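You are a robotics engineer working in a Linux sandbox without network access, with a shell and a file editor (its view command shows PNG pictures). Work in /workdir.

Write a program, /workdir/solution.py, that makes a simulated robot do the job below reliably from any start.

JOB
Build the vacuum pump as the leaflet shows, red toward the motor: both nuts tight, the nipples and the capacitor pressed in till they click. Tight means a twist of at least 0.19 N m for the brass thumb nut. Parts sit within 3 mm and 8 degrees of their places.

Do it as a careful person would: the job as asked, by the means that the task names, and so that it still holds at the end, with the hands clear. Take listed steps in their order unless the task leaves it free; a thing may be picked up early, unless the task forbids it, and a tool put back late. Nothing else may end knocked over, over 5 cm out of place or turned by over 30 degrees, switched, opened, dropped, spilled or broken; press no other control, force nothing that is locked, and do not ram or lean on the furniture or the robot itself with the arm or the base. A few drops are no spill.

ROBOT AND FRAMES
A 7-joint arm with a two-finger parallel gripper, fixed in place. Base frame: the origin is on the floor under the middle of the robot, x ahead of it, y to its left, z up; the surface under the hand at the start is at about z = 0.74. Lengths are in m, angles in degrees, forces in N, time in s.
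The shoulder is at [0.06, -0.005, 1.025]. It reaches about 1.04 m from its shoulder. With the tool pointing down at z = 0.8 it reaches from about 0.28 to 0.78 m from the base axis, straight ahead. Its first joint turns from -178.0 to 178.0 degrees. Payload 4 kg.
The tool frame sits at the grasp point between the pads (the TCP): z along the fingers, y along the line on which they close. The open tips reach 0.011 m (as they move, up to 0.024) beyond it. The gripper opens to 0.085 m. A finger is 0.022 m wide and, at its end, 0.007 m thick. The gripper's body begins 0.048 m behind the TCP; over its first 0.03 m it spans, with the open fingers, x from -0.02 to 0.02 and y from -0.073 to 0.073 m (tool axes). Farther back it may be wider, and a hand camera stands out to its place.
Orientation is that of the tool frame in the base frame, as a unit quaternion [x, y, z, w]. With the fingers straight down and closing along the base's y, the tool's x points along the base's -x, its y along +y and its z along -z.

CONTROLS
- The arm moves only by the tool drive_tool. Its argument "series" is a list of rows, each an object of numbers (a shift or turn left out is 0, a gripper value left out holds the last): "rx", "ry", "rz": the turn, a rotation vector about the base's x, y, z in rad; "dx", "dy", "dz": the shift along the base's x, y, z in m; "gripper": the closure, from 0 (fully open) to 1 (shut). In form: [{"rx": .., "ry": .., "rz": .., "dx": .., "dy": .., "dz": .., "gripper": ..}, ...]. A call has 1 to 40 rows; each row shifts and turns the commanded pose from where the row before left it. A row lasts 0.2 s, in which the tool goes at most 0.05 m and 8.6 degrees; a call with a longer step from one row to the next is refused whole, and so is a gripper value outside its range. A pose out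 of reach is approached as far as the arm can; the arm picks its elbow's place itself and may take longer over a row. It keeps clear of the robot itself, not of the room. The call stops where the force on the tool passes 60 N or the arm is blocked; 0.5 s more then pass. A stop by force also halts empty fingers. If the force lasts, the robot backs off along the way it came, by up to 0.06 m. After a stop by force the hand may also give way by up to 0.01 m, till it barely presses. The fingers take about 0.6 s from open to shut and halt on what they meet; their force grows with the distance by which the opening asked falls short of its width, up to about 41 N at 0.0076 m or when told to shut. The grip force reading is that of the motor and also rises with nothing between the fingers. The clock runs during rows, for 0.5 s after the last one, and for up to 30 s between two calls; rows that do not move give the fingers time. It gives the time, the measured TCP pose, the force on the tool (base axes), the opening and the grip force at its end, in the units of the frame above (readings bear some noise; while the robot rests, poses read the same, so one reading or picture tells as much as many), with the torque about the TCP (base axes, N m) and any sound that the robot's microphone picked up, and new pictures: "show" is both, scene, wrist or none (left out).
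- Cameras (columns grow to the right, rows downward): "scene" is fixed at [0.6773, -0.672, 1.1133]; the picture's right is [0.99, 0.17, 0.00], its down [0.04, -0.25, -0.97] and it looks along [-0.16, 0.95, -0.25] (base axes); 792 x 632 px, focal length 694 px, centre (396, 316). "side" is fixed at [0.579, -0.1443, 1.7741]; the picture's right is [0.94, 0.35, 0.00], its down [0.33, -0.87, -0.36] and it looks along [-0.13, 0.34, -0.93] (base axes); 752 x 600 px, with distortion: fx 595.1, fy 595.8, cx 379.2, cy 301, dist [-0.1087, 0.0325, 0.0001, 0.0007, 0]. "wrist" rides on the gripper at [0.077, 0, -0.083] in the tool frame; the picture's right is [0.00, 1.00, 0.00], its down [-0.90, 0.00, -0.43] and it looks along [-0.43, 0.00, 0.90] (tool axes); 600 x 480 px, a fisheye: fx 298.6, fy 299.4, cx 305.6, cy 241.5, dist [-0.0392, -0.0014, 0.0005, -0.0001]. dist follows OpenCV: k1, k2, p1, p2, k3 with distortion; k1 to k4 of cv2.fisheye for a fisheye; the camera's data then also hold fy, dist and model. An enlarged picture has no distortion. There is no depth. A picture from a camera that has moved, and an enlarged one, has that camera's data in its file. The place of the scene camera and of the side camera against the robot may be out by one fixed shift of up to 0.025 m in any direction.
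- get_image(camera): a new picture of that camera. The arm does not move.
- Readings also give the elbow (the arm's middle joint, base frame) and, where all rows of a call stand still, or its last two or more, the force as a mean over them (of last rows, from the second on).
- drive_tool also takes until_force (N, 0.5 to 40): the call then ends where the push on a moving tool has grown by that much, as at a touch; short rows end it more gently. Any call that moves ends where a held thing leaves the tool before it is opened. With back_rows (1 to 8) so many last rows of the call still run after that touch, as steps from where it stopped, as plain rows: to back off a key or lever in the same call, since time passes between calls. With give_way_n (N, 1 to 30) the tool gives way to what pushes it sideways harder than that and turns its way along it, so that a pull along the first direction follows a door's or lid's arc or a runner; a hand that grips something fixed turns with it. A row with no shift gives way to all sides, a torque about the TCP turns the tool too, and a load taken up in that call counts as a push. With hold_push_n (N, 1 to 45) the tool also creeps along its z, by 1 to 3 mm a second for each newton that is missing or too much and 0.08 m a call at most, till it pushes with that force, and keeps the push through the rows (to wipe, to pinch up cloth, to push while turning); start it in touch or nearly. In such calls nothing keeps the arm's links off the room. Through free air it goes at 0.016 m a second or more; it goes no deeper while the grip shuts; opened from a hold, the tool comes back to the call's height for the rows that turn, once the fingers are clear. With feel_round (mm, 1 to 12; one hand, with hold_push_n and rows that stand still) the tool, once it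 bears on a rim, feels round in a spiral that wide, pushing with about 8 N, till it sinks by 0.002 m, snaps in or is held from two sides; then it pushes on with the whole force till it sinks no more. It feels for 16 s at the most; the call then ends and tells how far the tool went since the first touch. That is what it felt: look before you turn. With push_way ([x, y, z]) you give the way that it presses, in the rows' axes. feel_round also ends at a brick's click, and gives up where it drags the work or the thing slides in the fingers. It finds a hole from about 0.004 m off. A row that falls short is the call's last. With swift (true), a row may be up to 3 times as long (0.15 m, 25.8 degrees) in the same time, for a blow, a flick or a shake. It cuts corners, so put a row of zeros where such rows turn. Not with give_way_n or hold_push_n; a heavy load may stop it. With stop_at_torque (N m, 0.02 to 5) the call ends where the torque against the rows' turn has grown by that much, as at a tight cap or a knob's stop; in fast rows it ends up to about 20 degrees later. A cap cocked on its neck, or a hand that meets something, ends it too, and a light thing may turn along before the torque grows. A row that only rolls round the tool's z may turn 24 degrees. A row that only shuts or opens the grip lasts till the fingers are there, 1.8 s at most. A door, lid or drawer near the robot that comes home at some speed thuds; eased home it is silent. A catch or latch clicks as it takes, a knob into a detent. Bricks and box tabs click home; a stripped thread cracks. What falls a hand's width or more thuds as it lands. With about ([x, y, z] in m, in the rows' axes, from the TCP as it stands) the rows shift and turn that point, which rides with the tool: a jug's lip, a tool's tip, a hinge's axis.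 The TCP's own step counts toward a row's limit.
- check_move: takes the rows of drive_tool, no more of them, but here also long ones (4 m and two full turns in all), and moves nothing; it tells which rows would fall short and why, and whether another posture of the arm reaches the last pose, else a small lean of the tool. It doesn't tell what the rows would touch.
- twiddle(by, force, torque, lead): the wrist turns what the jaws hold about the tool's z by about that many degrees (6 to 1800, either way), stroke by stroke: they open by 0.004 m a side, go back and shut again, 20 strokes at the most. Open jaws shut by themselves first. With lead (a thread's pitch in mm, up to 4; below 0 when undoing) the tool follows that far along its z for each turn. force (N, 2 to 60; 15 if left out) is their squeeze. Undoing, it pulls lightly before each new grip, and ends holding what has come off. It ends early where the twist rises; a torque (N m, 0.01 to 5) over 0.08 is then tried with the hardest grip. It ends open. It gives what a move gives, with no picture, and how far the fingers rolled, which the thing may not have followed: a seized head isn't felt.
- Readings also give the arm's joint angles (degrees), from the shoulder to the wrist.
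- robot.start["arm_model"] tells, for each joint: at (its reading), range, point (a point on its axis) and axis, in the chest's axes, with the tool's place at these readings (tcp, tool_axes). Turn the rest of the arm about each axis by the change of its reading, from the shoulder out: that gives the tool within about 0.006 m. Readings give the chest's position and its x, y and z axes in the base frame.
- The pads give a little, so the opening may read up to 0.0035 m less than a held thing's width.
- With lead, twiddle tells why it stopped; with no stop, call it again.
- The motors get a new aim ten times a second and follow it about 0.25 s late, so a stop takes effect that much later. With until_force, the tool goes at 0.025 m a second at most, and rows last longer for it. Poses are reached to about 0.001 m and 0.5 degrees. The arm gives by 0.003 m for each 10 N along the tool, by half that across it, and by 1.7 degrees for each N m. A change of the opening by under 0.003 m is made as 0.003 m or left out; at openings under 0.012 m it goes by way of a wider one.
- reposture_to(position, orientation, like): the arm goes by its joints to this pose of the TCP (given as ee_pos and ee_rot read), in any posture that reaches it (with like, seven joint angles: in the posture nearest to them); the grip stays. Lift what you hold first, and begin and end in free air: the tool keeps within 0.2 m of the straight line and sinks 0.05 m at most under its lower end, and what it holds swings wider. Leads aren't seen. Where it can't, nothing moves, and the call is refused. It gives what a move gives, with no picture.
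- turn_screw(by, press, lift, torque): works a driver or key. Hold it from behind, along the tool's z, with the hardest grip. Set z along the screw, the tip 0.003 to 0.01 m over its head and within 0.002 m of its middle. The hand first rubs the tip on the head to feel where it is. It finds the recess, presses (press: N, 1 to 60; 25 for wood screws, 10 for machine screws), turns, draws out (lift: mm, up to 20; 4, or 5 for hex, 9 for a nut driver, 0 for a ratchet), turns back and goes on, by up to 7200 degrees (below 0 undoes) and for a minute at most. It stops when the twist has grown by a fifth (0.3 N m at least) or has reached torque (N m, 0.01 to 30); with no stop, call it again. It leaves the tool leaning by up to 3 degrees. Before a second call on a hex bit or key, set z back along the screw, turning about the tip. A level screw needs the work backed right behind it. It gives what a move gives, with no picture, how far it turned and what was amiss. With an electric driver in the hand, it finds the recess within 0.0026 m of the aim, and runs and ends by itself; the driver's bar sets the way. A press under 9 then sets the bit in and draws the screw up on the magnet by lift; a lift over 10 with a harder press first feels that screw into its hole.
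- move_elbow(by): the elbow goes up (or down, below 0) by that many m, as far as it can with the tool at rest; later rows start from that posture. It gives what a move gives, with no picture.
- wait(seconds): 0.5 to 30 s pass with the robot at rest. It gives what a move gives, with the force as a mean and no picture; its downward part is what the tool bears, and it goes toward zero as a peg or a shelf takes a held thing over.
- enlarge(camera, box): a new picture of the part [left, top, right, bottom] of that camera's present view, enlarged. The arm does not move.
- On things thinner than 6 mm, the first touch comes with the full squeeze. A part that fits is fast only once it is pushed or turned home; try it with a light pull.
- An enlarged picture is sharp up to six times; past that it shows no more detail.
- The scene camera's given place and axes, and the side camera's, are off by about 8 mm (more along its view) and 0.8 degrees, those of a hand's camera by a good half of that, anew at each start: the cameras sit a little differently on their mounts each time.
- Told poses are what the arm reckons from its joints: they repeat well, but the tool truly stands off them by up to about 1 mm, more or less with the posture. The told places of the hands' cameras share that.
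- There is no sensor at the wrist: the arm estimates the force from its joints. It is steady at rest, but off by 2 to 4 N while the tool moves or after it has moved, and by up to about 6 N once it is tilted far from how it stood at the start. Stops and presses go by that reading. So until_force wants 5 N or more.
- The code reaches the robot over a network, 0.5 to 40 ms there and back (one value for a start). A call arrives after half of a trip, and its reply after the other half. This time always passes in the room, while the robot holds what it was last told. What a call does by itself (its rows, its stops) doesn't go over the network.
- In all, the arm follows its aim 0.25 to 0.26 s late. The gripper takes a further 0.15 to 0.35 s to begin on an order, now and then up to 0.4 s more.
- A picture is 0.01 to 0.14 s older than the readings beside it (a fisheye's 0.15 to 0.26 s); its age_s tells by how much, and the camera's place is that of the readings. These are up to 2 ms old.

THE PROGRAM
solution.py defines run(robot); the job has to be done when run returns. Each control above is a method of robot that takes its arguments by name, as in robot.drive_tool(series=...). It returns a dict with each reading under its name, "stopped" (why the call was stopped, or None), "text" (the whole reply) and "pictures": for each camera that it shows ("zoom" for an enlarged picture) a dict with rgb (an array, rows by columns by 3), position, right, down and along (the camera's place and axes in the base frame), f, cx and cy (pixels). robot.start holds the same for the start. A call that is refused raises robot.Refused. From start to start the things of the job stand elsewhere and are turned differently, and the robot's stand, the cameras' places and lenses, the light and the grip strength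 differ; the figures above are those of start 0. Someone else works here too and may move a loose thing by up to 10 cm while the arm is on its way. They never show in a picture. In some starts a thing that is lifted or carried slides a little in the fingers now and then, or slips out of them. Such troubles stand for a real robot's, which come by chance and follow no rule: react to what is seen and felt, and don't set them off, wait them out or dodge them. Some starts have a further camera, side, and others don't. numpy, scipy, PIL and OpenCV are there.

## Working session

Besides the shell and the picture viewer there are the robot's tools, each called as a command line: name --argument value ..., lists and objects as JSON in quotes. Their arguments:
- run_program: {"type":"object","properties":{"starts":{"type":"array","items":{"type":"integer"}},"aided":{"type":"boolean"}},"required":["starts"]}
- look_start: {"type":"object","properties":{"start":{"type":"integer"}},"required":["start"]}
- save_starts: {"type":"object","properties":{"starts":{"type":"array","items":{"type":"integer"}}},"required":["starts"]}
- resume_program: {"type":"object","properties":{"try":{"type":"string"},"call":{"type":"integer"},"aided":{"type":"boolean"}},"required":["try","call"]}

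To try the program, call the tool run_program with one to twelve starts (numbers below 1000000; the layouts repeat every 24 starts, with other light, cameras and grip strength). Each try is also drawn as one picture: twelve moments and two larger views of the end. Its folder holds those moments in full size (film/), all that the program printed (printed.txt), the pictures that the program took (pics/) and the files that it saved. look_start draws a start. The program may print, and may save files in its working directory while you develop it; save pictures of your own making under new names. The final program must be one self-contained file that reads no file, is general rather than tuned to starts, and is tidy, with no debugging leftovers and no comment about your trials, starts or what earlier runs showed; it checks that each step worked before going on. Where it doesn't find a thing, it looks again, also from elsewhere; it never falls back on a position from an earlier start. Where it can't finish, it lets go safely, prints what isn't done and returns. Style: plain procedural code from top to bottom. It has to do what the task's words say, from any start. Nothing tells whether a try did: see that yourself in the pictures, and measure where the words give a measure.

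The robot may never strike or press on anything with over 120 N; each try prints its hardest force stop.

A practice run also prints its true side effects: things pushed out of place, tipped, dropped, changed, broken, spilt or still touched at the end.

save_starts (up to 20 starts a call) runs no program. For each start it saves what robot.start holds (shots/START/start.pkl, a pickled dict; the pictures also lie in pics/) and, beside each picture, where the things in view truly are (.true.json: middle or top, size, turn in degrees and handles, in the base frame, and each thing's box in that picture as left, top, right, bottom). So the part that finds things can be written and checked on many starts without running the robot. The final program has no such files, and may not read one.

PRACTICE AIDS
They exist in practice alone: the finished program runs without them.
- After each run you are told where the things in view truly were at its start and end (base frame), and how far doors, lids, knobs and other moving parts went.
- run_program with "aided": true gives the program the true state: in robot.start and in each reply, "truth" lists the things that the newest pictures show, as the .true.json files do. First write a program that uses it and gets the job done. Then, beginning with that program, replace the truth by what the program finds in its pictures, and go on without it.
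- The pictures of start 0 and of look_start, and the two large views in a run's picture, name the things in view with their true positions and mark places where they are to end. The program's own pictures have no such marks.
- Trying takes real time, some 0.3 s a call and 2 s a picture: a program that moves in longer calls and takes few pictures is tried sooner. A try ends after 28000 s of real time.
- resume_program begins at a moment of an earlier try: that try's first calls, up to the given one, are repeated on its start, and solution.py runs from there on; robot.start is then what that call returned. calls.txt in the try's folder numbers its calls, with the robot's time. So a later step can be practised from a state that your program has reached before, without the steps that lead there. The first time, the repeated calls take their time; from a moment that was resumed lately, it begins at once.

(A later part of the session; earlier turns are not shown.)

View /tmp/w/a.png

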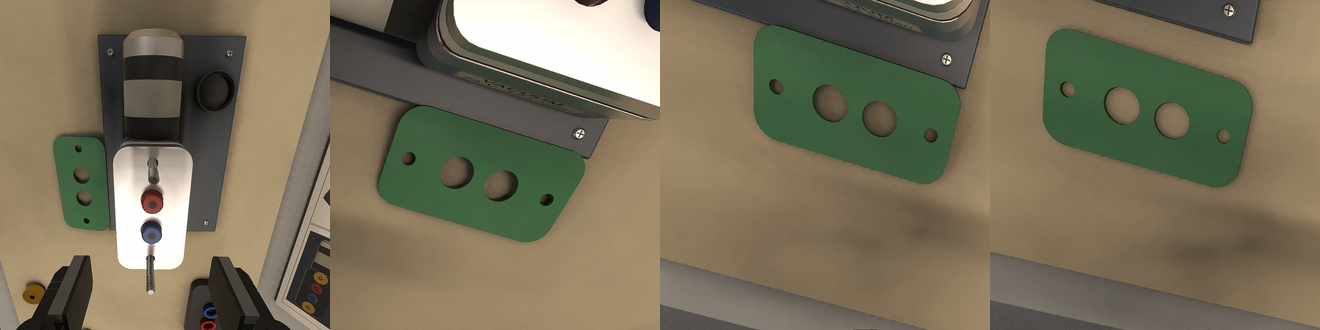

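```bash
cd /workdir && ls && wc -l src/*.py && cat dev/mk.sh && cat dev/log.py
```

```text
__pycache__
dev
pics
runs
shots
solution.py
src
src_v23
src_v26
src_v33
src_v39
src_v42
start0
    82 src/a_head.py
   177 src/b_models.py
   332 src/c_fit.py
   145 src/d_arm.py
   109 src/e_travel.py
   131 src/f_find.py
   410 src/g_search.py
   362 src/h_grip.py
   296 src/i_build.py
  2044 total
cd /workdir; cat src/*.py dev/log.py > solution.py; [ "$1" = skip ] && echo 'SKIP_NUTS=True' >> solution.py; python3 -c "import solution"; python3 -m pyflakes solution.py 2>/dev/null | head


# ======== dev logging
import pickle,time,os,sys,traceback
np.set_printoptions(suppress=True,linewidth=250,legacy='1.25')
_mv=make_view; _N=[0]; _T0=time.time(); _C0=time.process_time(); _CL=[0]; _J=[0]; SKIP_NUTS=False; DEBUG=False; LIMIT=1400
def six(T): return np.round(np.r_[T[:3,3],np.degrees(Rotation.from_matrix(T[:3,:3]).as_rotvec())],2)
_print=print
def log(*a):
    with open('log.txt','a') as f: _print('[%.0f c%.0f v%d]'%(_CL[0],time.process_time()-_C0,_N[0]),*[np.round(x,2) if isinstance(x,(float,np.floating,np.ndarray)) else x for x in a],file=f)
def print(*a): log('PRINT',*a)
def make_view(picture,tool,gap,mount):
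    v=_mv(picture,tool,gap,mount)
    _N[0]+=1; v['id']=_N[0]
    os.makedirs('v',exist_ok=True)
    p={k:x for k,x in picture.items() if k!='rgb'}; p['png']=cv2.imencode('.png',np.asarray(picture['rgb']),[cv2.IMWRITE_PNG_COMPRESSION,1])[1]
    p['joints']=_J[0]
    pickle.dump((p,tool,gap,mount),open('v/%03d.pkl'%_N[0],'wb'))
    return v
_kr=keep_readings
def keep_readings(job,reply):
    if SKIP_NUTS and reply['clock']>LIMIT: raise RuntimeError('too long')
    _kr(job,reply); _CL[0]=reply['clock']; _J[0]=job['joints']
    if (reply.get('stopped') and 'as much as was asked' not in reply['stopped']) or reply.get('heard'): log('  STOP',reply.get('stopped'),'|',reply.get('heard'),job['force'])
    with open('replies.txt','a') as f: _print(reply.get('text'),'\n',file=f)
def dump(job,name):
    for p in job['loose']+job['built']+[job['held'] or {}]: p.pop('views',0)
    pickle.dump({k:v for k,v in job.items() if k not in('robot','lens')},open(name+'.pkl','wb'))
_NOTES=[]
def note(tag,name,views,pose,others=()):
    key=lambda m:[k for k in MODELS if MODELS[k] is m][0]
    _NOTES.append((tag,name,[v['id'] for v in views],pose.copy(),[(key(m),p) for m,p in others])); pickle.dump(_NOTES,open('notes.pkl','wb'))
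_run=run
def run(robot):
    try: _run(robot)
    except Exception: log('CRASH',traceback.format_exc())
    log('END real %.0f'%(time.time()-_T0))

STRESS=0; _call=call; _DROPPED=set(); _RNG=[None]
def call(job,control,**a):
    h=job['held']
    if STRESS and control=='drive_tool' and h is not None and len(a)==1 and len(a['series'])>6 and len(job['built']) not in _DROPPED:
        _RNG[0]=_RNG[0] or np.random.default_rng(int(abs(job['mount'][0,3])*1e6)+int(STRESS*1000))
        if _RNG[0].random()<STRESS:
            _DROPPED.add(len(job['built'])); rows=a['series']; k=int(_RNG[0].integers(0,len(rows)-1))
            _call(job,control,series=rows[:k]+[dict(rows[k],gripper=1-(h['width']+6)/85)]+rows[k+1:k+3])
            r=dict(_call(job,control,series=[{'gripper':min(1,1-(h['width']-9)/85)}])); r['stopped']='dropped'
            log(' STOP DROP',h['name'],k,len(rows),np.round(apply(inverse(job['pump']),job['tool'][:3,3]))); return r
    return _call(job,control,**a)

PROBE=False; OVER=0; ASIDE=3
def drop_over(job,tool):
    n=len(job['built'])
    if not OVER or n in _DROPPED: return
    _RNG[0]=_RNG[0] or np.random.default_rng(int(abs(job['mount'][0,3])*1e6)+int(OVER*1000)); _DROPPED.add(n)
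    if n and _RNG[0].random()>OVER: return
    h=job['held']; d=np.r_[_RNG[0].normal(0,ASIDE/2,2),_RNG[0].uniform(0,8)]
    move(job,pose_of(d)@tool,step=4); open_to(job,h['width']+6); open_to(job,max(0,h['width']-9)) if not h['model']['round'] and False else None
    log(' STOP DROP',h['name'],d); job['last held']=job['tool'][:3,3]; job['held']=None
    raise Setback('it slipped out of the fingers')

FLIP={}; UPTO=99; KEEP=True
def overturn(job,name):
    if len(job['built'])>=UPTO: raise RuntimeError('enough')
    if name not in FLIP: return
    p=locate(job,name); best=None; edge=FLIP[name]=='edge'
    for tool,w,c in grip_choices(p):
        sl=angle(tool[:3,2],-UP)
        if (sl<3 if edge else sl>52) and room_to_grip(job,p,tool,w,w+12)>2:
            c+=abs(wrap(heading(tool[:3,0])-heading(tool[:3,3]-job['shoulder'])))/15+100*abs((inverse(tool)@p['pose'])[1,0])
            if best is None or c<best[0]: best=(c,tool,w)
    if best is None: log(' STOP no flip',name); return
    take(job,p,best[1],best[2],best[2]+12)
    spots=[s for s in free_spots(job,p) if clearance(things_on_bench(job),pose_of(s),np.array([[0,0,5]]))>49]
    m=p['model']; ih=p['in_hand']
    hs=[hand_down(0,0,r) for r in(-88,88)] if edge else [min((hand_down(0,q) for q in(-62,62)),key=lambda h:(h@ih)[2,2])]
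    for s,yaw,h in product(spots,range(0,360,30),hs):
        h=turn('z',heading(job['tool'][:3,0])+yaw)@h; mid=apply(h@ih,m['middle']); t=pose_of(s)@shift(-mid[0],-mid[1],(4 if edge else 1)-apply(h,carried_points(job))[:,2].min())@h
        if room_to_grip(job,p,t,p['width'],p['width']+12)>15 and try_travel(job,raised(t,25)):
            feel_to(job,t,8); let_go(job,12); move(job,t@shift(z=-70),step=15); rise(job,60)
            log(' STOP FLIPPED',name,six(inverse(job['pump'])@p['pose']))
            a=p['pose'][:3,2]*(1,1,0); c=np.r_[(middle_of(p)+(0 if edge else 28)*unit(a))[:2],job['pump'][2,3]+8]
            if KEEP:
                V=look_twice(job,c,85,210); F=[]
                for y in (-8,0,8):
                    g=resting(m,(*c[:2],job['pump'][2,3]),heading(a)+y,180)
                    g=fit(V,m,best_of(sweep(V,m,[g],30,()),1)[0][1],(3,3,3,8,8,8),(4,3,2,1.2,.7)); F.append((edge_support(V,m,g),g))
                log(' STOP UNDER',best_of(F,1)[0][0],six(inverse(job['pump'])@best_of(F,1)[0][1])); note('under',name,V,best_of(F,1)[0][1])
                q=dict(p,pose=best_of(F,1)[0][1],score=.5); job['loose'].append(q); g=plan_grip(job,q)
                if g is None: log(' STOP no grip'); return
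                take(job,q,*g); log(' STOP rest',next_rest(m,q['in_hand'])); put_down(job)
            else: open_to(job,60); look_round(job,c,name)
            return
    log(' STOP no spot'); put_down(job)
```

```bash
cd /workdir && cat src/h_grip.py
```

```text
# ---------------------------------------------------------------- taking and turning parts

STEEPEST = 58


def gripping(anchor, closing, up, pitch, width):
    """The tool pose whose pads close on an anchor, and reach just down to it, leaning by pitch."""
    frame = pose_of(anchor, np.c_[np.cross(closing, up), closing, up])
    aside = 9 * np.clip(pitch / 45, -1, 1)
    lift = (11 - abs(aside)) * abs(np.sin(np.radians(pitch)))
    return frame @ shift(z=lift) @ hand_down(0, pitch) @ shift(aside, 0, -tip_reach(width))


def holds_on_overturned_plate(part):
    """Holds across a plate that lies on its back or leans on its end, and on the faces of one that is on edge."""
    pose, thickness = part["pose"], part["model"]["shapes"][0]["profile"][-1, 1]
    if abs(pose[2, 1]) > 0.7:
        side = np.sign(pose[2, 1])
        return [(apply(pose, (0, 19 * side, thickness / 2)), 6, way * pose[:3, 2], side * pose[:3, 1], thickness, 0)
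                for way in (-1, 1)]
    up = unit(UP - pose[:3, 1] * pose[2, 1])
    return [(apply(pose, (0, 0, thickness / 2)), 3, way * pose[:3, 1], up, 54, 0) for way in (-1, 1)]


def holds_on(part):
    """Where the pads can bear on a part: a point between them, their reach below it, closing, up, width, cost."""
    kind, pose, height = PARTS[part["name"]][0], part["pose"], part["model"]["height"]
    axis, spokes = pose[:3, 2], {way: (pose @ turn("z", way))[:3, 0] for way in ANY_WAY}
    if axis[2] < 0.55 and not part["model"]["round"]:
        return holds_on_overturned_plate(part)
    if axis[2] > 0.8 or not part["model"]["round"]:
        return [(apply(pose, (0, 0, lows[-1] + 2)), lows[-1] + 2 - low, spokes[way], axis, width, 8 * (low - lows[0]))
                for width, lows, ways in GRIPS[kind] for way, low in product(ways, lows)]
    (width, along), across = SIDE_GRIPS[kind], unit(np.cross(axis, UP))
    holds = [(apply(pose, (0, 0, along)), depth, closing, unit(UP - closing * closing[2]), width, 30 - 3 * depth)
             for closing in (spokes.values() if axis[2] < -0.9 else (across, -across)) for depth in (10, 6.8, 5, 3.5)]
    if axis[2] >= -0.9 and kind != "piston":
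        up = np.cross(across, axis)
        holds += [(middle_of(part) + 5 * up, depth, closing, up, height, 105 - 3 * depth)
                  for closing in (axis, -axis) for depth in (11.8, 9, 2)]
    return holds


def grip_choices(part):
    """All ways to grip a part, as (tool pose, width, cost)."""
    choices, is_round = [], part["model"]["round"]
    pitches = (0, -4, 4, -8, 8, -15, 15, -25, 25, -35, 35, -45, 45, -55, 55)
    for (point, depth, closing, up, width, cost), pitch in product(holds_on(part), pitches):
        centred, way = gripping(point - depth * up, closing, up, pitch, width), np.cross(closing, up)
        for aside in (0, -1, 1, -2, 2):
            tool = pose_of(aside * (4.5 if is_round else 11) * way) @ centred
            x, _, z = apply(inverse(tool), point)
            if (abs(x) < 9.5 and z < tip_reach(width) - 1.5) or aside == 0 or width == 54:
                choices.append((tool, width, cost + 20 * abs(aside)))
    return choices


def seen_from_hand(part, tool):
    """A part's pose in the tool frame. A collar is the same both ways up, and counts as upright as can be."""
    in_hand = inverse(tool) @ part["pose"]
    return turned(part["model"], in_hand, turn("x", 180)) if part["name"] == "collar" and in_hand[2, 2] > 0 else in_hand


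def next_rest(model, in_hand, leeway=0):
    """The tilt at which a part that is held like this is best put down; None if it can go straight in."""
    lean = angle(in_hand[:3, 2], -UP)
    aside = abs(apply(in_hand, model["middle"])[0])
    if model["round"] and lean < 10 + leeway and aside < 3.5 + leeway / 3:
        return None
    if not model["round"] and lean < 18 + leeway and abs(in_hand[1, 1]) > 0.9:
        return None
    if abs(in_hand[1, 2]) > 0.7:
        return 90 if model["round"] else 50
    if not model["round"]:
        return max(0, lean - STEEPEST) if lean < 78 + STEEPEST else 180
    if lean < STEEPEST + (25 if model["height"] < 1.1 * model["radius"] else 0):
        return max(0, lean - STEEPEST)
    return 90 if lean < 90 + STEEPEST else 180


def things_on_bench(job, without=None):
    return [thing for thing in obstacles(job, without) if thing[0] is not BENCH]


@lru_cache(maxsize=64)
def coming_in(width, gap):
    """The points that the hand passes while it comes in and closes."""
    return np.vstack([hand_points(width)] + [hand_points(gap) - back * UP for back in (0, 8, 18, 32)])


def meets_studs(job, tool, gap):
    """Tells if the fingers, coming in, would meet a stud, which is thin enough to pass between the hand's points."""
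    studs = apply(inverse(tool) @ job["pump"], list(product((-STUD, STUD), [0], np.arange(STUD_TOP, 56, -4))))
    studs = np.vstack([studs + back * UP for back in (0, 8, 18, 32)])
    return any((np.abs(apply(frame, studs)) < half + 3.5).all(axis=1).any() for frame, half in finger_boxes(gap))


def room_to_grip(job, part, tool, width, gap):
    """How far the hand stays from other things while it comes in and closes; below 0 if it cannot."""
    for points in (coming_in(width, gap)[::23], coming_in(width, gap)):
        room = clearance(things_on_bench(job, part), tool, points) - 1
        if room < 0 or clearance([job["fixed"][1]], tool, points) < 0.5:
            return -1
    if meets_studs(job, tool, gap) or meets_studs(job, tool, width):
        return -1
    return -1 if any(posture(job, pose) is None for pose in (tool, tool @ shift(z=-40), raised(tool, 40))) else room


def plan_grip(job, part):
    """The best grip as (tool pose, width, opening on the way in), or None."""
    choices = []
    for tool, width, cost in grip_choices(part):
        in_hand = seen_from_hand(part, tool)
        rest, lean = next_rest(part["model"], in_hand), angle(in_hand[:3, 2], -UP)
        slant = angle(tool[:3, 2], -UP)
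        cost += 3 * lean if rest is None else 150 + 2 * rest + max(slant, abs(lean - rest))
        cost += abs(wrap(heading(tool[:3, 0]) - heading(tool[:3, 3] - job["shoulder"]))) / 15
        cost += 0 if part["model"]["round"] else 60 * abs(in_hand[1, 0])
        cost += 70 * sum(np.linalg.norm(tool[:3, 3] - other[:3, 3]) < 8 and abs(tool[:3, 1] @ other[:3, 1]) > 0.9
                         and angle(tool[:3, 2], other[:3, 2]) < 5 for other in job["failed grips"])
        choices += [(cost, tool, width, width + 12), (cost + 25, tool, width, width + 6)]
    best, least = None, np.inf
    for cost, tool, width, gap in sorted(choices, key=lambda choice: choice[0]):
        if cost > least:
            break
        room = room_to_grip(job, part, tool, width, gap)
        cost += 6 * max(0, 4 - room) ** 2
        if room > 0 and cost < least:
            best, least = (tool, width, gap), cost
    return best


def lift_off(job, tool):
    """Lifts the part that was gripped at this pose. From near the table's edge it goes inward too, if there is room."""
    points, inner = carried_points(job), TABLE_TOP["core"] - 120
    place = apply(inverse(job["bench"]), tool[:3, 3])[:2] - TABLE_TOP["at"]
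    way = job["bench"][:3, :2] @ (np.clip(place, -inner, inner) - place) + 28 * UP
    free = raised(tool, 7 + max(0, job["bench"][2, 3] - apply(tool, points)[:, 2].min()))
    room = min(clearance(obstacles(job), pose_of(share * way) @ free, points) for share in np.linspace(0.15, 1, 6))
    if room < 6 or posture(job, pose_of(way) @ free) is None:
        way = 28 * UP
    move(job, free, pose_of(way) @ free, step=12)


def hangs_on_stud(job, part):
    rim = part["model"]["shapes"][0]
    tops = apply(inverse(part["pose"]) @ job["pump"], [(-STUD, 0, STUD_TOP), (STUD, 0, STUD_TOP)])
    return part["pose"][2, 2] > 0.9 and any((core_distance(rim, tops) < rim["profile"][0, 0]) & (tops[:, 2] > 0))


def draw_off(job, tool):
    """Straightens the gripped part and draws it off its stud. Cocked, it would bind and lift the pump."""
    part = job["held"]
    middle = middle_of(part)
    tool = pose_of(middle) @ tipping(part["pose"][:3, 2], UP) @ pose_of(-middle) @ tool
    move(job, tool)
    length = job["pump"][2, 3] + STUD_TOP + part["model"]["height"] / 2 - middle[2]
    if feel_to(job, raised(tool, length + 12), 9, 1.5) > 4:
        let_go(job, 12)
        job["loose"].append(part)
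        rise(job, 40)
        raise Setback("it binds on a stud")


def take(job, part, tool, width, gap):
    """Grips a part and lifts it. A last look from just above it corrects the aim."""
    model, in_hand = part["model"], seen_from_hand(part, tool)
    part["pose"] = tool @ in_hand
    open_to(job, gap)
    travel(job, tool @ shift(z=-40))
    view = look(job, middle_of(part), model["radius"] + 8)
    others = [thing for thing in things_near(job, model, part["pose"]) if thing[1] is not part["pose"]]
    guess = best_of(slide(view, model, part["pose"], 5, 0.3, others=others) + [(0, part["pose"])], 1)[0][1]
    pose = fit([view], model, guess, (2, 2, 0.05, 0.05, 0.05, 1), (1, 0.6, 0.4), others)
    score = make_part(part["name"], pose, edge_support([view], model, pose, others), [view])["score"]
    log("   hover", score, apply(pose, model["middle"]) - middle_of(part))  # dev
    note("hover", part["name"], [view], pose)  # dev
    if share_in_sight(view, model, part["pose"], others) < 0.3:
        pose = part["pose"]
    elif score < 0.5 * part["score"]:
        job["failed grips"].append(tool)
        raise Setback("it is no longer where it was")
    part["pose"], tool = pose, pose @ inverse(in_hand)
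    move(job, tool @ shift(z=-30))
    short = feel_to(job, tool, 9, 5)
    if short > 2:
        short = feel_to(job, tool, 9)
    thin = part["name"] == "gasket"
    if thin and short < 3.5 and in_hand[2, 3] > tip_reach(width) - 1.5:
        # Only the very tips can reach its edge, so they feel for the surface under it.
        open_to(job, width + 4)
        feel_to(job, job["aim"] @ shift(z=4.5), 8, 1.5)
    log("   at grip", six(inverse(tool) @ job["tool"]), job["force"])  # dev
    part["in_hand"] = inverse(job["tool"]) @ pose
    part["in_hand"][1, 3] = in_hand[1, 3]
    asked = max(0, width - (2.5 if thin else 9))
    least = (width + asked) / 2
    if part["name"] == "diaphragm" and width > 50:
        # Taken by its edges, the rubber gives way so far that the opening tells nothing.
        asked, least = width - 12, 0
    if short < 3.5:
        open_to(job, asked)
    log("   gap", job["gap"], width)  # dev
    if not least < job["gap"] < width + 2.5:
        job["failed grips"].append(tool)
        open_to(job, gap)
        move(job, tool @ shift(z=-40))
        raise Setback("the fingers did not get round it")
    forget(job, part)
    job["held"], part["width"], part["least gap"] = part, width, min(least, (job["gap"] + asked) / 2)
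    if hangs_on_stud(job, part):
        log(" MAKE DRAW")  # dev
        draw_off(job, tool)
    else:
        lift_off(job, tool)


def look_at_held(job, others=()):
    """Measures how the held part sits in the fingers, in which it may have slid. Gives the picture."""
    part = job["held"]
    model, pose = part["model"], job["tool"] @ part["in_hand"]
    view = look(job, apply(pose, model["middle"]), model["radius"] + 12)
    axes = job["tool"][:3, :3]
    steady = fit([view], model, pose, (0.5, 0.5, 0.02, 0.1, 0.1, 2), (1.2, 0.8, 0.5, 0.3), others, axes)
    found = [(edge_support([view], model, steady, others) + 0.06, steady)]
    starts = product((0, -3, 3), (0, 3, 7), (0, -10, 10)) if found[0][0] < 0.7 else [(0, 0, 0)]
    frame = pose_of(apply(pose, model["middle"]), axes)
    for x, z, pitch in starts:
        slid = frame @ shift(x, 0, z) @ turn("y", pitch) @ inverse(frame) @ pose
        slid = fit([view], model, slid, (3, 0.5, 3, 2, 8, 3), (2.5, 1.5, 1, 0.6, 0.4, 0.3), others, axes)
        found.append((edge_support([view], model, slid, others), slid))
    for s, p in found[:2] + best_of(found[2:], 1): log("   held", s, six(inverse(frame) @ p @ inverse(pose) @ frame))  # dev
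    part["score"], pose = best_of(found, 1)[0]
    if part["score"] > 0.4:
        part["in_hand"] = inverse(job["tool"]) @ pose
    note("held", part["name"], [view], pose)  # dev
    return view


def free_spots(job, part):
    """Places on the board with room for a part and the fingers, the handiest first."""
    things = things_on_bench(job)
    radius, spots = part["model"]["radius"], []
    for x, y in product(range(-380, 320, 20), range(-130, 100, 20)):
        spot = apply(job["bench"], (x, y, 0))
        rails = min(core_distance(rail, np.array([x, y])) for rail in RAILS)
        edge = (BOARD["core"] - np.abs((x, y) - BOARD["at"])).min()
        room = min(clearance(things, pose_of(spot), np.array([[0, 0, 5]])), rails, edge)
        reach = np.linalg.norm((spot - job["shoulder"])[:2])
        way = np.linalg.norm(spot - job["tool"][:3, 3]) + np.hypot(x, y)
        if room > min(radius + 12, 49):
            spots.append((min(room, radius + 40) - max(0, abs(reach - 520) - 80) - way / 8, spot))
    return [spot for _, spot in best_of(spots, 25)]


def plan_put_down(job, part, tilt, spots):
    """The tool pose that puts the held part on one of the spots at this tilt, with room for a new grip; or None."""
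    model, in_hand = part["model"], part["in_hand"]
    axis = (hand_down(0) @ in_hand)[:3, 2]
    hand = tipping(axis, (turn("z", heading(axis)) @ turn("y", tilt))[:3, 2]) @ hand_down(0)
    middle = apply(hand @ in_hand, model["middle"])
    lowest = min(apply(hand, carried_points(job))[:, 2].min(),
                 apply(hand, hand_points(part["width"]))[:, 2].min() - 0.8)
    hand = shift(-middle[0], -middle[1], -lowest) @ hand
    lying = dict(part, pose=hand @ in_hand)
    righting = [(inverse(hand) @ tool, width) for tool, width, cost in (grip_choices(lying) if tilt >= 90 else ())
                if cost < 16 and (next_rest(model, seen_from_hand(lying, tool)) or 0) < tilt - 45]
    first = None
    for spot in spots:
        tools = [pose_of(spot) @ turn("z", yaw) @ hand for yaw in range(0, 360, 30)]
        for tool in sorted(tools, key=lambda tool: abs(wrap(heading(tool[:3, 0]) - heading(job["tool"][:3, 0])))):
            if (clearance(things_on_bench(job), tool @ in_hand, model_points(model)) > 12
                    and room_to_grip(job, part, tool, part["width"], part["width"] + 12) > 6):
                roomy = sum(room_to_grip(job, part, tool @ grip, width, width + 12) > 6 for grip, width in righting)
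                if not righting or roomy > 2:
                    return tool
                first = tool if first is None else first
    return first


def let_go(job, wider=8):
    part, job["held"] = job["held"], None
    part["pose"] = job["tool"] @ part["in_hand"]
    open_to(job, part["width"] + wider)


def put_down(job):
    """Puts the held part on a free spot of the board, as near to upright as this grip allows."""
    part = job["held"]
    spots = free_spots(job, part)
    for measured in (False, True):
        tool = plan_put_down(job, part, next_rest(part["model"], part["in_hand"]) or 0, spots)
        if tool is None:
            raise Setback("there is no room to put it down")
        travel(job, raised(tool, 25))
        if not measured:
            look_at_held(job)
    feel_to(job, raised(tool, -0.3), 8)
    log("   put down", six(inverse(job["pump"]) @ job["tool"] @ part["in_hand"]), job["force"])  # dev
    let_go(job, 12)
    job["loose"].append(part)
    move(job, job["aim"] @ shift(z=-40), step=15)


def drag_clear(job, part):
    """Drags a part into the open, with the shut fingertips on its top."""
    model, top = part["model"], middle_of(part)
    highest = apply(part["pose"], model_points(model))[:, 2].max()
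    top[2] = highest if model["round"] else top[2] + model["height"] / 2
    away, drags = unit(top - apply(job["pump"], (*BASE_PLATE["at"], 0))), []
    for way, yaw in product(range(0, 360, 30), (0, -30, 30, -60, 60, 90)):
        pull = apply(turn("z", way), (35, 0, 0))
        tool = pose_of(top + tip_reach(0) * UP) @ hand_down(heading(top - job["shoulder"]) + yaw)
        if all(room_to_grip(job, part, pose_of(share * pull) @ tool, 0, 0) > 0 for share in (0, 0.5, 1)):
            room = clearance(things_on_bench(job, part), pose_of(top + 10 * UP), np.outer((0.5, 1), pull))
            drags.append((room + 0.2 * pull @ away, tool, pull))
    if not drags:
        raise Setback("the fingers cannot get at it")
    _, tool, pull = best_of(drags, 1)[0]
    log(" MAKE DRAG", part["name"], pull @ job["pump"][:3, :3])  # dev
    open_to(job, 0)
    travel(job, raised(tool, highest - top[2] + 20))
    for force in (8, 8):
        feel_to(job, raised(tool, -8), force)
    move(job, pose_of(pull) @ job["aim"], step=3, hold_push_n=7)
    job["aim"], part["pose"] = job["tool"], pose_of(pull) @ part["pose"]
    rise(job, 30)
    open_to(job, 60)


def make_room(job, part):
    """Takes away a neighbour that keeps the fingers from a part, or else drags the part clear."""
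    for other in nearest(job["loose"], middle_of(part))[1:5]:
        if clearance([(other["model"], other["pose"])], part["pose"], model_points(part["model"])) < 25:
            other = confirm(job, other, 0.56)
            grip = None if other is None else plan_grip(job, other)
            if other is None or plan_grip(job, part) is not None:
                return
            if grip is not None:
                log(" MAKE ROOM", other["name"])  # dev
                take(job, other, *grip)
                put_down(job)
                return
    drag_clear(job, part)


def fetch(job, name):
    """Ends with a part of this name in the fingers, held so that it can go in."""
    for _ in range(6):
        part = locate(job, name)
        grip = plan_grip(job, part)
        if grip is None:
            make_room(job, part)
            continue
        log(" take", name, np.round(apply(inverse(job["pump"]), middle_of(part))), "tilt", round(angle(part["pose"][:3, 2], UP)), "slant", round(angle(grip[0][:3, 2], -UP)), grip[1:])  # dev
        take(job, part, *grip)
        if next_rest(part["model"], part["in_hand"]) is None:
            return part
        put_down(job)
    raise Setback("it could not be set upright")
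```

```bash
cd /workdir && cat src/a_head.py src/b_models.py src/d_arm.py
```

```text
"""Builds the vacuum pump of the leaflet.

Lengths are in mm and poses are 4 x 4 matrices in the base frame. Every part has a small solid
model whose edges are fitted to enlarged pictures of the hand camera: on the bench, in the
fingers, and again on the pump, to see that it sits.
"""
from functools import lru_cache
from itertools import product

import cv2
import numpy as np
from scipy.optimize import least_squares
from scipy.spatial.transform import Rotation

UP = np.array([0.0, 0.0, 1.0])
TABLE = 740.0


class Setback(Exception):
    """A step did not work out; it may be tried again."""


# ---------------------------------------------------------------- poses

def unit(v):
    v = np.asarray(v, float)
    return v / np.maximum(np.linalg.norm(v, axis=-1, keepdims=True), 1e-9)


def pose_of(position=(0, 0, 0), axes=np.eye(3)):
    pose = np.eye(4)
    pose[:3, :3], pose[:3, 3] = axes, position
    return pose


def shift(x=0.0, y=0.0, z=0.0):
    return pose_of((x, y, z))


def turn(axis, degrees):
    return pose_of(axes=Rotation.from_euler(axis, degrees, degrees=True).as_matrix())


def twist(six):
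    """The pose made of a shift and a rotation vector."""
    return pose_of(six[:3], Rotation.from_rotvec(six[3:]).as_matrix())


def inverse(pose):
    return pose_of(-pose[:3, 3] @ pose[:3, :3], pose[:3, :3].T)


def apply(pose, points):
    return np.asarray(points, float) @ pose[:3, :3].T + pose[:3, 3]


def rotation_between(start, end):
    return Rotation.from_matrix(end[:3, :3] @ start[:3, :3].T).as_rotvec()


def tipping(start, end):
    """The least turn that takes one direction into another."""
    return twist(np.r_[0, 0, 0, unit(np.cross(start, end)) * np.radians(angle(start, end))])


def angle(a, b):
    return np.degrees(np.arccos(np.clip(unit(a) @ unit(b), -1, 1)))


def heading(v):
    return np.degrees(np.arctan2(v[1], v[0]))


def wrap(degrees):
    return (degrees + 180) % 360 - 180


def hand_down(yaw, pitch=0.0, roll=0.0):
    """The tool pointing down with its camera toward yaw; a positive pitch raises the camera."""
    return turn("z", yaw) @ turn("x", 180 + roll) @ turn("y", pitch)


# ---------------------------------------------------------------- the parts and the hand

def solid(profile, at=(0, 0), core=(0, 0), cut=False, frame=None):
    """A profile of (radius, height) swept round a point, or round a rectangle of half sizes core.

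    A third number 0 marks a corner of the profile that pictures do not show as a line.
    """
    rows = np.array([(tuple(row) + (1,))[:3] for row in profile], float)
    rows[:, 1] += 1e-4 * np.arange(len(rows))
    return {"profile": rows, "at": np.array(at, float), "core": np.array(core, float), "cut": cut, "frame": frame}


def hole(profile, at=(0, 0)):
    return solid(profile, at, cut=True)


def pair(make, profile, distance):
    return [make(profile, (x, 0)) for x in (-distance, distance)]


def plate(thickness, bore=3.5):
    return [solid([(12, 0), (12, thickness)], core=(37.9, 14.9))] + pair(hole, [(bore, 0, 0), (bore, thickness)], STUD)


def make_model(shapes, height, radius, step, play=0.25):
    """radius bounds the model, step spaces its edge points, and its true edges may be off by play."""
    return {"shapes": shapes, "height": height, "radius": radius, "step": step, "play": play,
            "middle": np.array([0, 0, height / 2]), "round": not shapes[0]["core"].any()}


# The pump's frame lies on the board under the bore, with x pointing away from the motor.
STUD, PORT, STUD_TOP, SOCKET = 39.0, 12.5, 118.0, (-83.1, 51.0)
BASE_PLATE = solid([(0.5, 6, 0), (0.5, 10)], (-35, 15), (88, 58))
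MODELS = {
    "body": make_model([
        BASE_PLATE,
        solid([(12, 10, 0), (12, 55.9)], core=(37.9, 14.9)),
        hole([(17.75, 38), (17.75, 55.9)]),
        solid([(3.85, 38, 0), (3.85, 45.3), (2.6, 47)]),
        *pair(solid, [(2.7, 56, 0), (2.7, 103, 0), (3, 103, 0), (3, 116.5, 0), (2, STUD_TOP)], STUD),
        solid([(15, 10), (15, 24.2)], SOCKET),
        hole([(13.15, 11, 0), (13.15, 24.2)], SOCKET),
        solid([(22, 50, 0), (22, 65.8), (22, 90), (22, 103.6), (22, 115, 0), (18, 120, 0)],
              frame=shift(z=33) @ turn("y", -90))], STUD_TOP, 110, 3),
    "piston": make_model([solid([(15.55, 0), (17, 1.6), (17, 6), (7, 6, 0), (7, 18)]),
                          hole([(5.5, 0), (4.5, 1.45), (4.5, 10, 0)])], 18, 19, 1.2),
    "diaphragm": make_model(plate(3) + [solid([(12, 3, 0), (12, 4.5), (7, 4.5, 0), (7, 13, 0), (6, 14)])], 14, 55, 2),
    "chamber plate": make_model(plate(11.8) + [hole([(18, 0), (18, 11.8)])], 12, 55, 2),
    "valve plate": make_model(plate(9.7)
                              + pair(hole, [(3, 0), (3, 3.8), (8.2, 3.8, 0), (8.2, 9.7)], PORT), 10, 55, 2),
    "valve": make_model([solid([(6.4, 0, 0), (7.45, 1.2), (7.45, 13.7), (6.3, 15, 0), (2.9, 15.3)])], 15, 11, 0.7),
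    "gasket": make_model(plate(2) + pair(hole, [(8.75, 0, 0), (8.75, 2)], PORT), 2, 55, 2),
    "head": make_model(plate(12, 4) + pair(solid, [(9.5, 12), (9.5, 21)], PORT)
                       + pair(hole, [(6.25, 10, 0), (6.25, 19.4), (7.5, 21)], PORT)
                       + pair(hole, [(8.75, 0), (8.75, 7, 0)], PORT), 21, 55, 2),
    "collar": make_model([solid([(8.5, 0), (8.5, 9)]),
                          hole([(4.1, 0), (3.4, 1, 0), (3.4, 8, 0), (4.1, 9)])], 9, 10, 0.7),
    "nut": make_model([solid([(8, 0), (8, 4, 0), (12.3, 4), (12.3, 14)]),
                       hole([(3.2, 0), (3.2, 14)])], 14, 14, 0.9, 0.4),
    "nipple": make_model([solid([(4.85, 0), (5.9, 1.3, 0), (5.9, 9, 0), (7.8, 9), (7.8, 20), (3.25, 20, 0),
                                 (3.25, 24, 0), (4.35, 24), (3.25, 28, 0), (4.35, 28), (3.1, 33)])], 33, 18, 0.8, 0.35),
    "capacitor": make_model([solid([(11.3, 0), (12.5, 1.3), (12.5, 36), (12.5, 38.9), (12.5, 43.9, 0), (11.4, 45),
                                    (9.4, 45)])], 45, 26, 1.2),
}

# The pump stands on a board with a label and two pairs of rails. Their frame is the pump's as it is first found.
BOARD = solid([(0.5, -10, 0), (0.5, 0)], (-35, -20), (398, 163))
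TABLE_TOP = solid([(0.5, -40, 0), (0.5, -10)], (-35, 60), (475, 285))
LABEL = solid([(0.5, -1, 0), (0.5, 0)], (-390, -172), (37, 9))
RAILS = [solid([(0.5, 0, 0), (0.5, 8)], (x, 66), (3.5, 21.5)) for x in (-378, -322, -248, -192)]
BENCH = make_model([BOARD, TABLE_TOP, LABEL] + RAILS, 0, 2000, 4)
LEAFLET = make_model([solid([(0.5, -3, 0), (0.5, 0)], (0, 149.6), (209.6, 149.6), frame=turn("x", 60))], 0, 400, 6, 2)

# For each part: its model, its colour, and the tilts at which it can rest, the usual one first.
PARTS = {
    "piston": ("piston", "white", (0, 131, 180, 90)),
    "diaphragm": ("diaphragm", "red", (0, 180)),
    "chamber plate": ("chamber plate", "white", (0,)),
    "valve plate": ("valve plate", "white", (0, 180)),
    "red valve": ("valve", "red", (0, 90, 180)),
    "blue valve": ("valve", "blue", (0, 90, 180)),
    "gasket": ("gasket", "green", (0,)),
    "head": ("head", "black", (0, 180)),
    "collar": ("collar", "grey", (0, 90)),
    "nut": ("nut", "brass", (0, 90, 180)),
    "red nipple": ("nipple", "red", (90, 0)),
    "blue nipple": ("nipple", "blue", (90, 0)),
    "capacitor": ("capacitor", "yellow", (90, 0, 180)),
}

# Grips on an upright part: the width, the heights to which the fingertips may reach, and the directions of closing.
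ANY_WAY, ACROSS, LENGTHWISE = range(0, 360, 15), (90, 270), (0, 180)
GRIPS = {
    "piston": [(14, (13, 14.5), ANY_WAY)],
    "diaphragm": [(14, (6, 8), ANY_WAY)],
    "chamber plate": [(54, (2.5, 4.5, 6.5), ACROSS)],
    "valve plate": [(54, (2, 3.5, 5), ACROSS)],
    "valve": [(15, (7.5, 10), ANY_WAY)],
    "gasket": [(54, (-2, -0.5, 0.6), ACROSS)],
    "head": [(54, (2.5, 4.5, 6.5), ACROSS), (44, (13.5,), LENGTHWISE)],
    "collar": [(17, (1.5, 4), ANY_WAY)],
    "nut": [(24.5, (6, 8.5, 10.8), ANY_WAY)],
    "nipple": [(15.4, (11, 14), ANY_WAY)],
    "capacitor": [(25, (25,), ANY_WAY)],
}
# Grips on a round part that is not upright: the width, and where along its axis.
SIDE_GRIPS = {"piston": (34, 4), "valve": (15, 10), "collar": (17, 7), "nut": (24.5, 10), "nipple": (15.4, 17.5),
              "capacitor": (25, 26)}

# The leaflet's steps: each part with its place in the pump's frame.
STEPS = [("piston", (0, 0, 38)), ("diaphragm", (0, 0, 56)), ("chamber plate", (0, 0, 59)), ("valve plate", (0, 0, 71)),
         ("red valve", (-PORT, 0, 74.5)), ("blue valve", (PORT, 0, 74.5)), ("gasket", (0, 0, 81)), ("head", (0, 0, 83)),
         ("collar", (-STUD, 0, 96)), ("collar", (STUD, 0, 96)), ("nut", (-STUD, 0, 105)), ("nut", (STUD, 0, 105)),
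         ("red nipple", (-PORT, 0, 96.5)), ("blue nipple", (PORT, 0, 96.5)), ("capacitor", (*SOCKET, 12))]

UPPER_ARM, FOREARM, WRIST = 420.8, 314.3, 309.5


def tip_reach(gap):
    """How far the fingertips stand beyond the TCP at this opening."""
    return np.sqrt(57.15 ** 2 - (gap / 2 - 6) ** 2) - 32.75


def box(xs, ys, zs):
    """A box along the tool's axes: the pose that takes tool points into it, and its half sizes."""
    bounds = np.array([xs, ys, zs], float)
    return pose_of(-bounds.mean(axis=1)), np.abs(bounds[:, 1] - bounds[:, 0]) / 2


def link(start, end, half_width, half_thickness):
    """A box between two points (y, z) of the tool's middle plane."""
    way, middle = np.subtract(end, start), np.add(end, start) / 2
    return (inverse(shift(0, *middle) @ turn("x", heading(way))),
            np.array([half_width, np.linalg.norm(way) / 2 + half_thickness, half_thickness]))


def finger_boxes(gap):
    tip, boxes = tip_reach(gap), []
    for side in (-1, 1):
        y = gap / 2
        boxes += [box((-11, 11), (side * y, side * (y + 7)), (tip - 38, tip)),
                  box((-9, 9), (side * (y + 6), side * (y + 14.5)), (tip - 44, tip - 6.5)),
                  link((side * (y + 7), tip - 45), (side * (y + 25), tip - 52), 14, 7),
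                  link((side * (y + 7), tip - 45), (side * 12.7, -77), 19.5, 6),
                  link((side * (y + 25), tip - 52), (side * (62 + 0.07 * gap), -80), 14, 8)]
    return boxes


HAND_BOXES = [box((-20, 20), (-38, 38), (-85, -64)), box((-37, 37), (-37, 37), (-340, -85)),
              box((-60, -37), (-15, 15), (-115, -75)), box((37, 101), (-15, 15), (-115, -78)),
              box((37, 85), (-48, 48), (-160, -130))]


def box_points(boxes, spacing):
    points = []
    for frame, half in boxes:
        grid = np.stack(np.meshgrid(*[np.linspace(-1, 1, int(2 * h / spacing) + 2) for h in half]), -1).reshape(-1, 3)
        points.append(apply(inverse(frame), grid[np.abs(grid).max(axis=1) == 1] * half))
    return np.vstack(points)


@lru_cache(maxsize=64)
def hand_points(gap):
    """Points on the hand's surface in the tool frame, densest at the fingertips."""
    fingers = finger_boxes(gap)
    tips = box_points(fingers, 3.5)
    return np.vstack([tips[tips[:, 2] > tip_reach(gap) - 12], box_points(fingers, 10), box_points(HAND_BOXES, 18)])


def model_points(model):
    """Points along all corners of a part."""
    if "points" not in model:
        model["points"] = np.vstack([ring(shape, r, z, 3)[0] for shape in model["shapes"] if not shape["cut"]
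                                     for r, z, _ in shape["profile"]])
    return model["points"]


# ---------------------------------------------------------------- the arm

def forward(job, joints):
    """The tool's pose at these joint angles, and how it changes with each of them."""
    model, chain = job["arm"], job["chest"]
    points, axes = [], []
    for point, axis, change in zip(model["point"], model["axis"], np.radians(joints - model["at"])):
        points.append(apply(chain, point))
        axes.append(chain[:3, :3] @ axis)
        spin = cv2.Rodrigues(axis * change)[0]
        chain = chain @ pose_of(point - spin @ point, spin)
    tool = chain @ model["tool"]
    return tool, np.r_[np.cross(axes, tool[:3, 3] - points).T, 300 * np.array(axes).T]


def posture(job, tool, least_bend=18):
    """Joint angles, with the elbow up and the wrist bent down, that reach this pose with room to spare; or None."""
    way = tool[:3, 3] - WRIST * tool[:3, 2] - job["shoulder"]
    span = np.linalg.norm(way)
    if span > 729 or np.linalg.norm((way + job["shoulder"] - job["chest"][:3, 3])[:2]) < 280:
        return None
    bend = np.degrees(np.arccos((span ** 2 - UPPER_ARM ** 2 - FOREARM ** 2) / (2 * UPPER_ARM * FOREARM)))
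    lift = angle(way, UP) - np.degrees(np.arcsin(FOREARM * np.sin(np.radians(bend)) / span))
    hand = inverse(turn("z", heading(way)) @ turn("y", lift + bend)) @ tool
    if angle(hand[:3, 2], UP) < least_bend or hand[0, 2] < -0.1:
        return None
    first, second, third = Rotation.from_matrix(hand[:3, :3]).as_euler("ZYZ", degrees=True)
    joints = np.array([heading(way), lift, 0, bend, -first, second, wrap(180 - third)])
    free = [0, 1, 3, 4, 5, 6]
    for _ in range(6):
        now, rates = forward(job, joints)
        error = np.r_[tool[:3, 3] - now[:3, 3], 300 * rotation_between(now, tool)]
        if np.linalg.norm(error) < 0.5:
            low, high = job["arm"]["range"].T
            return joints if ((joints > low + 5) & (joints < high - 5)).all() else None
        joints[free] += np.degrees(np.linalg.lstsq(rates[:, free], error, rcond=None)[0])
    return None


def call(job, control, **arguments):
    """Calls one of the robot's controls and keeps its readings."""
    try:
        reply = getattr(job["robot"], control)(**arguments)
    except job["robot"].Refused as refusal:
        raise Setback(f"the robot refused a move: {refusal}") from refusal
    keep_readings(job, reply)
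    return reply


def keep_readings(job, reply):
    job["tool"] = pose_of(1000 * np.array(reply["ee_pos"]), Rotation.from_quat(reply["ee_rot"]).as_matrix())
    job["gap"] = 1000 * reply["finger_gap"]
    job["force"] = np.array(reply["ft_force"])
    job["joints"] = np.array(reply["joint angles"])
    heard = str(reply.get("heard"))
    job["clicked"] = "pop" not in heard and (job["clicked"] or "snap" in heard or "click" in heard)


def rows_between(start, end, step):
    way, spin = end[:3, 3] - start[:3, 3], rotation_between(start, end)
    count = int(np.ceil(max(np.linalg.norm(way) / step, np.linalg.norm(spin) / 0.14) - 1e-6))
    row = np.r_[way / 1000, spin] / max(count, 1)
    return [dict(zip(("dx", "dy", "dz", "rx", "ry", "rz"), row.tolist())) for _ in range(count)]


def move(job, *path, step=40.0, **options):
    """Drives the tool straight through the poses; step is the longest shift of a row. Tells if it was stopped."""
    rows = [row for start, end in zip((job["aim"],) + path, path) for row in rows_between(start, end, step)] or [{}]
    for first in range(0, len(rows), 40):
        reply = call(job, "drive_tool", series=rows[first:first + 40], **options)
        stopped = bool(reply["stopped"]) or "out of reach" in reply["text"]
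        if stopped:
            break
    job["aim"], job["still"] = job["tool"] if stopped else path[-1], False
    check_held(job, reply)
    return stopped


def rise(job, height):
    """Goes straight up into free air, and reckons on from where the tool then stands."""
    move(job, raised(job["aim"], height), step=10)
    job["aim"] = job["tool"]


def feel_to(job, goal, force=7, step=3.0):
    """Goes slowly to a pose, or until it meets something. Gives how far it stays short."""
    way = unit(goal[:3, 3] - job["aim"][:3, 3])
    stopped = move(job, goal, step=step, until_force=force)
    short = (goal[:3, 3] - job["tool"][:3, 3]) @ way
    if stopped:
        job["aim"] = pose_of(-short * way) @ goal
    return short


def open_to(job, gap):
    return call(job, "drive_tool", series=[{"gripper": float(np.clip(1 - gap / 85, 0, 1))}])


def check_held(job, reply):
    if job["held"] is not None:
        job["last held"] = job["tool"][:3, 3]
        if job["gap"] < job["held"]["least gap"] or "left the tool" in str(reply["stopped"]):
            job["held"] = None
            raise Setback("it slipped out of the fingers")


def look(job, point, half):
    """An enlarged picture of the hand camera that shows half mm all round a point."""
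    if not job["still"]:
        job["still"] = True
        check_held(job, call(job, "wait", seconds=0.5))
    lens = job["lens"]
    local = apply(inverse(job["tool"] @ job["mount"] @ job["camera"]), point)
    corners = local + half * np.array([[1, 0, 0], [-1, 0, 0], [0, 1, 0], [0, -1, 0]])
    pixels = fisheye_pixels(lens, corners)
    size = np.array(lens["rgb"].shape[1::-1])
    side = np.clip(np.ptp(pixels, axis=0).max() / 2, 50, size[1] / 2)
    middle = np.clip((pixels.min(axis=0) + pixels.max(axis=0)) / 2, side, size - side)
    reply = job["robot"].enlarge(camera="wrist", box=[int(v) for v in np.r_[middle - side, middle + side]])
    return make_view(reply["pictures"]["zoom"], job["tool"], job["gap"], job["mount"])


def fisheye_pixels(lens, local):
    theta = np.arctan2(np.linalg.norm(local[:, :2], axis=1), local[:, 2])
    bent = theta * (1 + sum(k * theta ** (2 * n + 2) for n, k in enumerate(lens["dist"][:4])))
    return unit(local[:, :2]) * bent[:, None] * [lens["f"], lens["fy"]] + [lens["cx"], lens["cy"]]


def start_job(robot):
    """All that the program knows, in one dict."""
    start, lens = robot.start, robot.start["pictures"]["wrist"]
    told = start["arm_model"]
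    arm = {"point": 1000 * np.array(told["point"]), "axis": unit(told["axis"]), "at": np.array(told["at"]),
           "range": np.array(told["range"]),
           "tool": pose_of(1000 * np.array(told["tcp"]), np.array(told["tool_axes"]).T)}
    chest = pose_of(1000 * np.array(start["chest position"]), np.array(start["chest axes"]).T)
    job = {"robot": robot, "arm": arm, "chest": chest, "shoulder": apply(chest, arm["point"][1]), "lens": lens,
           "mount": np.eye(4), "still": True, "clicked": False, "fixed": [], "loose": [], "built": [], "held": None,
           "surveys": 0, "false finds": [], "failed grips": []}
    keep_readings(job, start)
    job["aim"] = job["tool"]
    job["camera"] = inverse(job["tool"]) @ make_view(lens, job["tool"], job["gap"], job["mount"])["told"]
    return job
```

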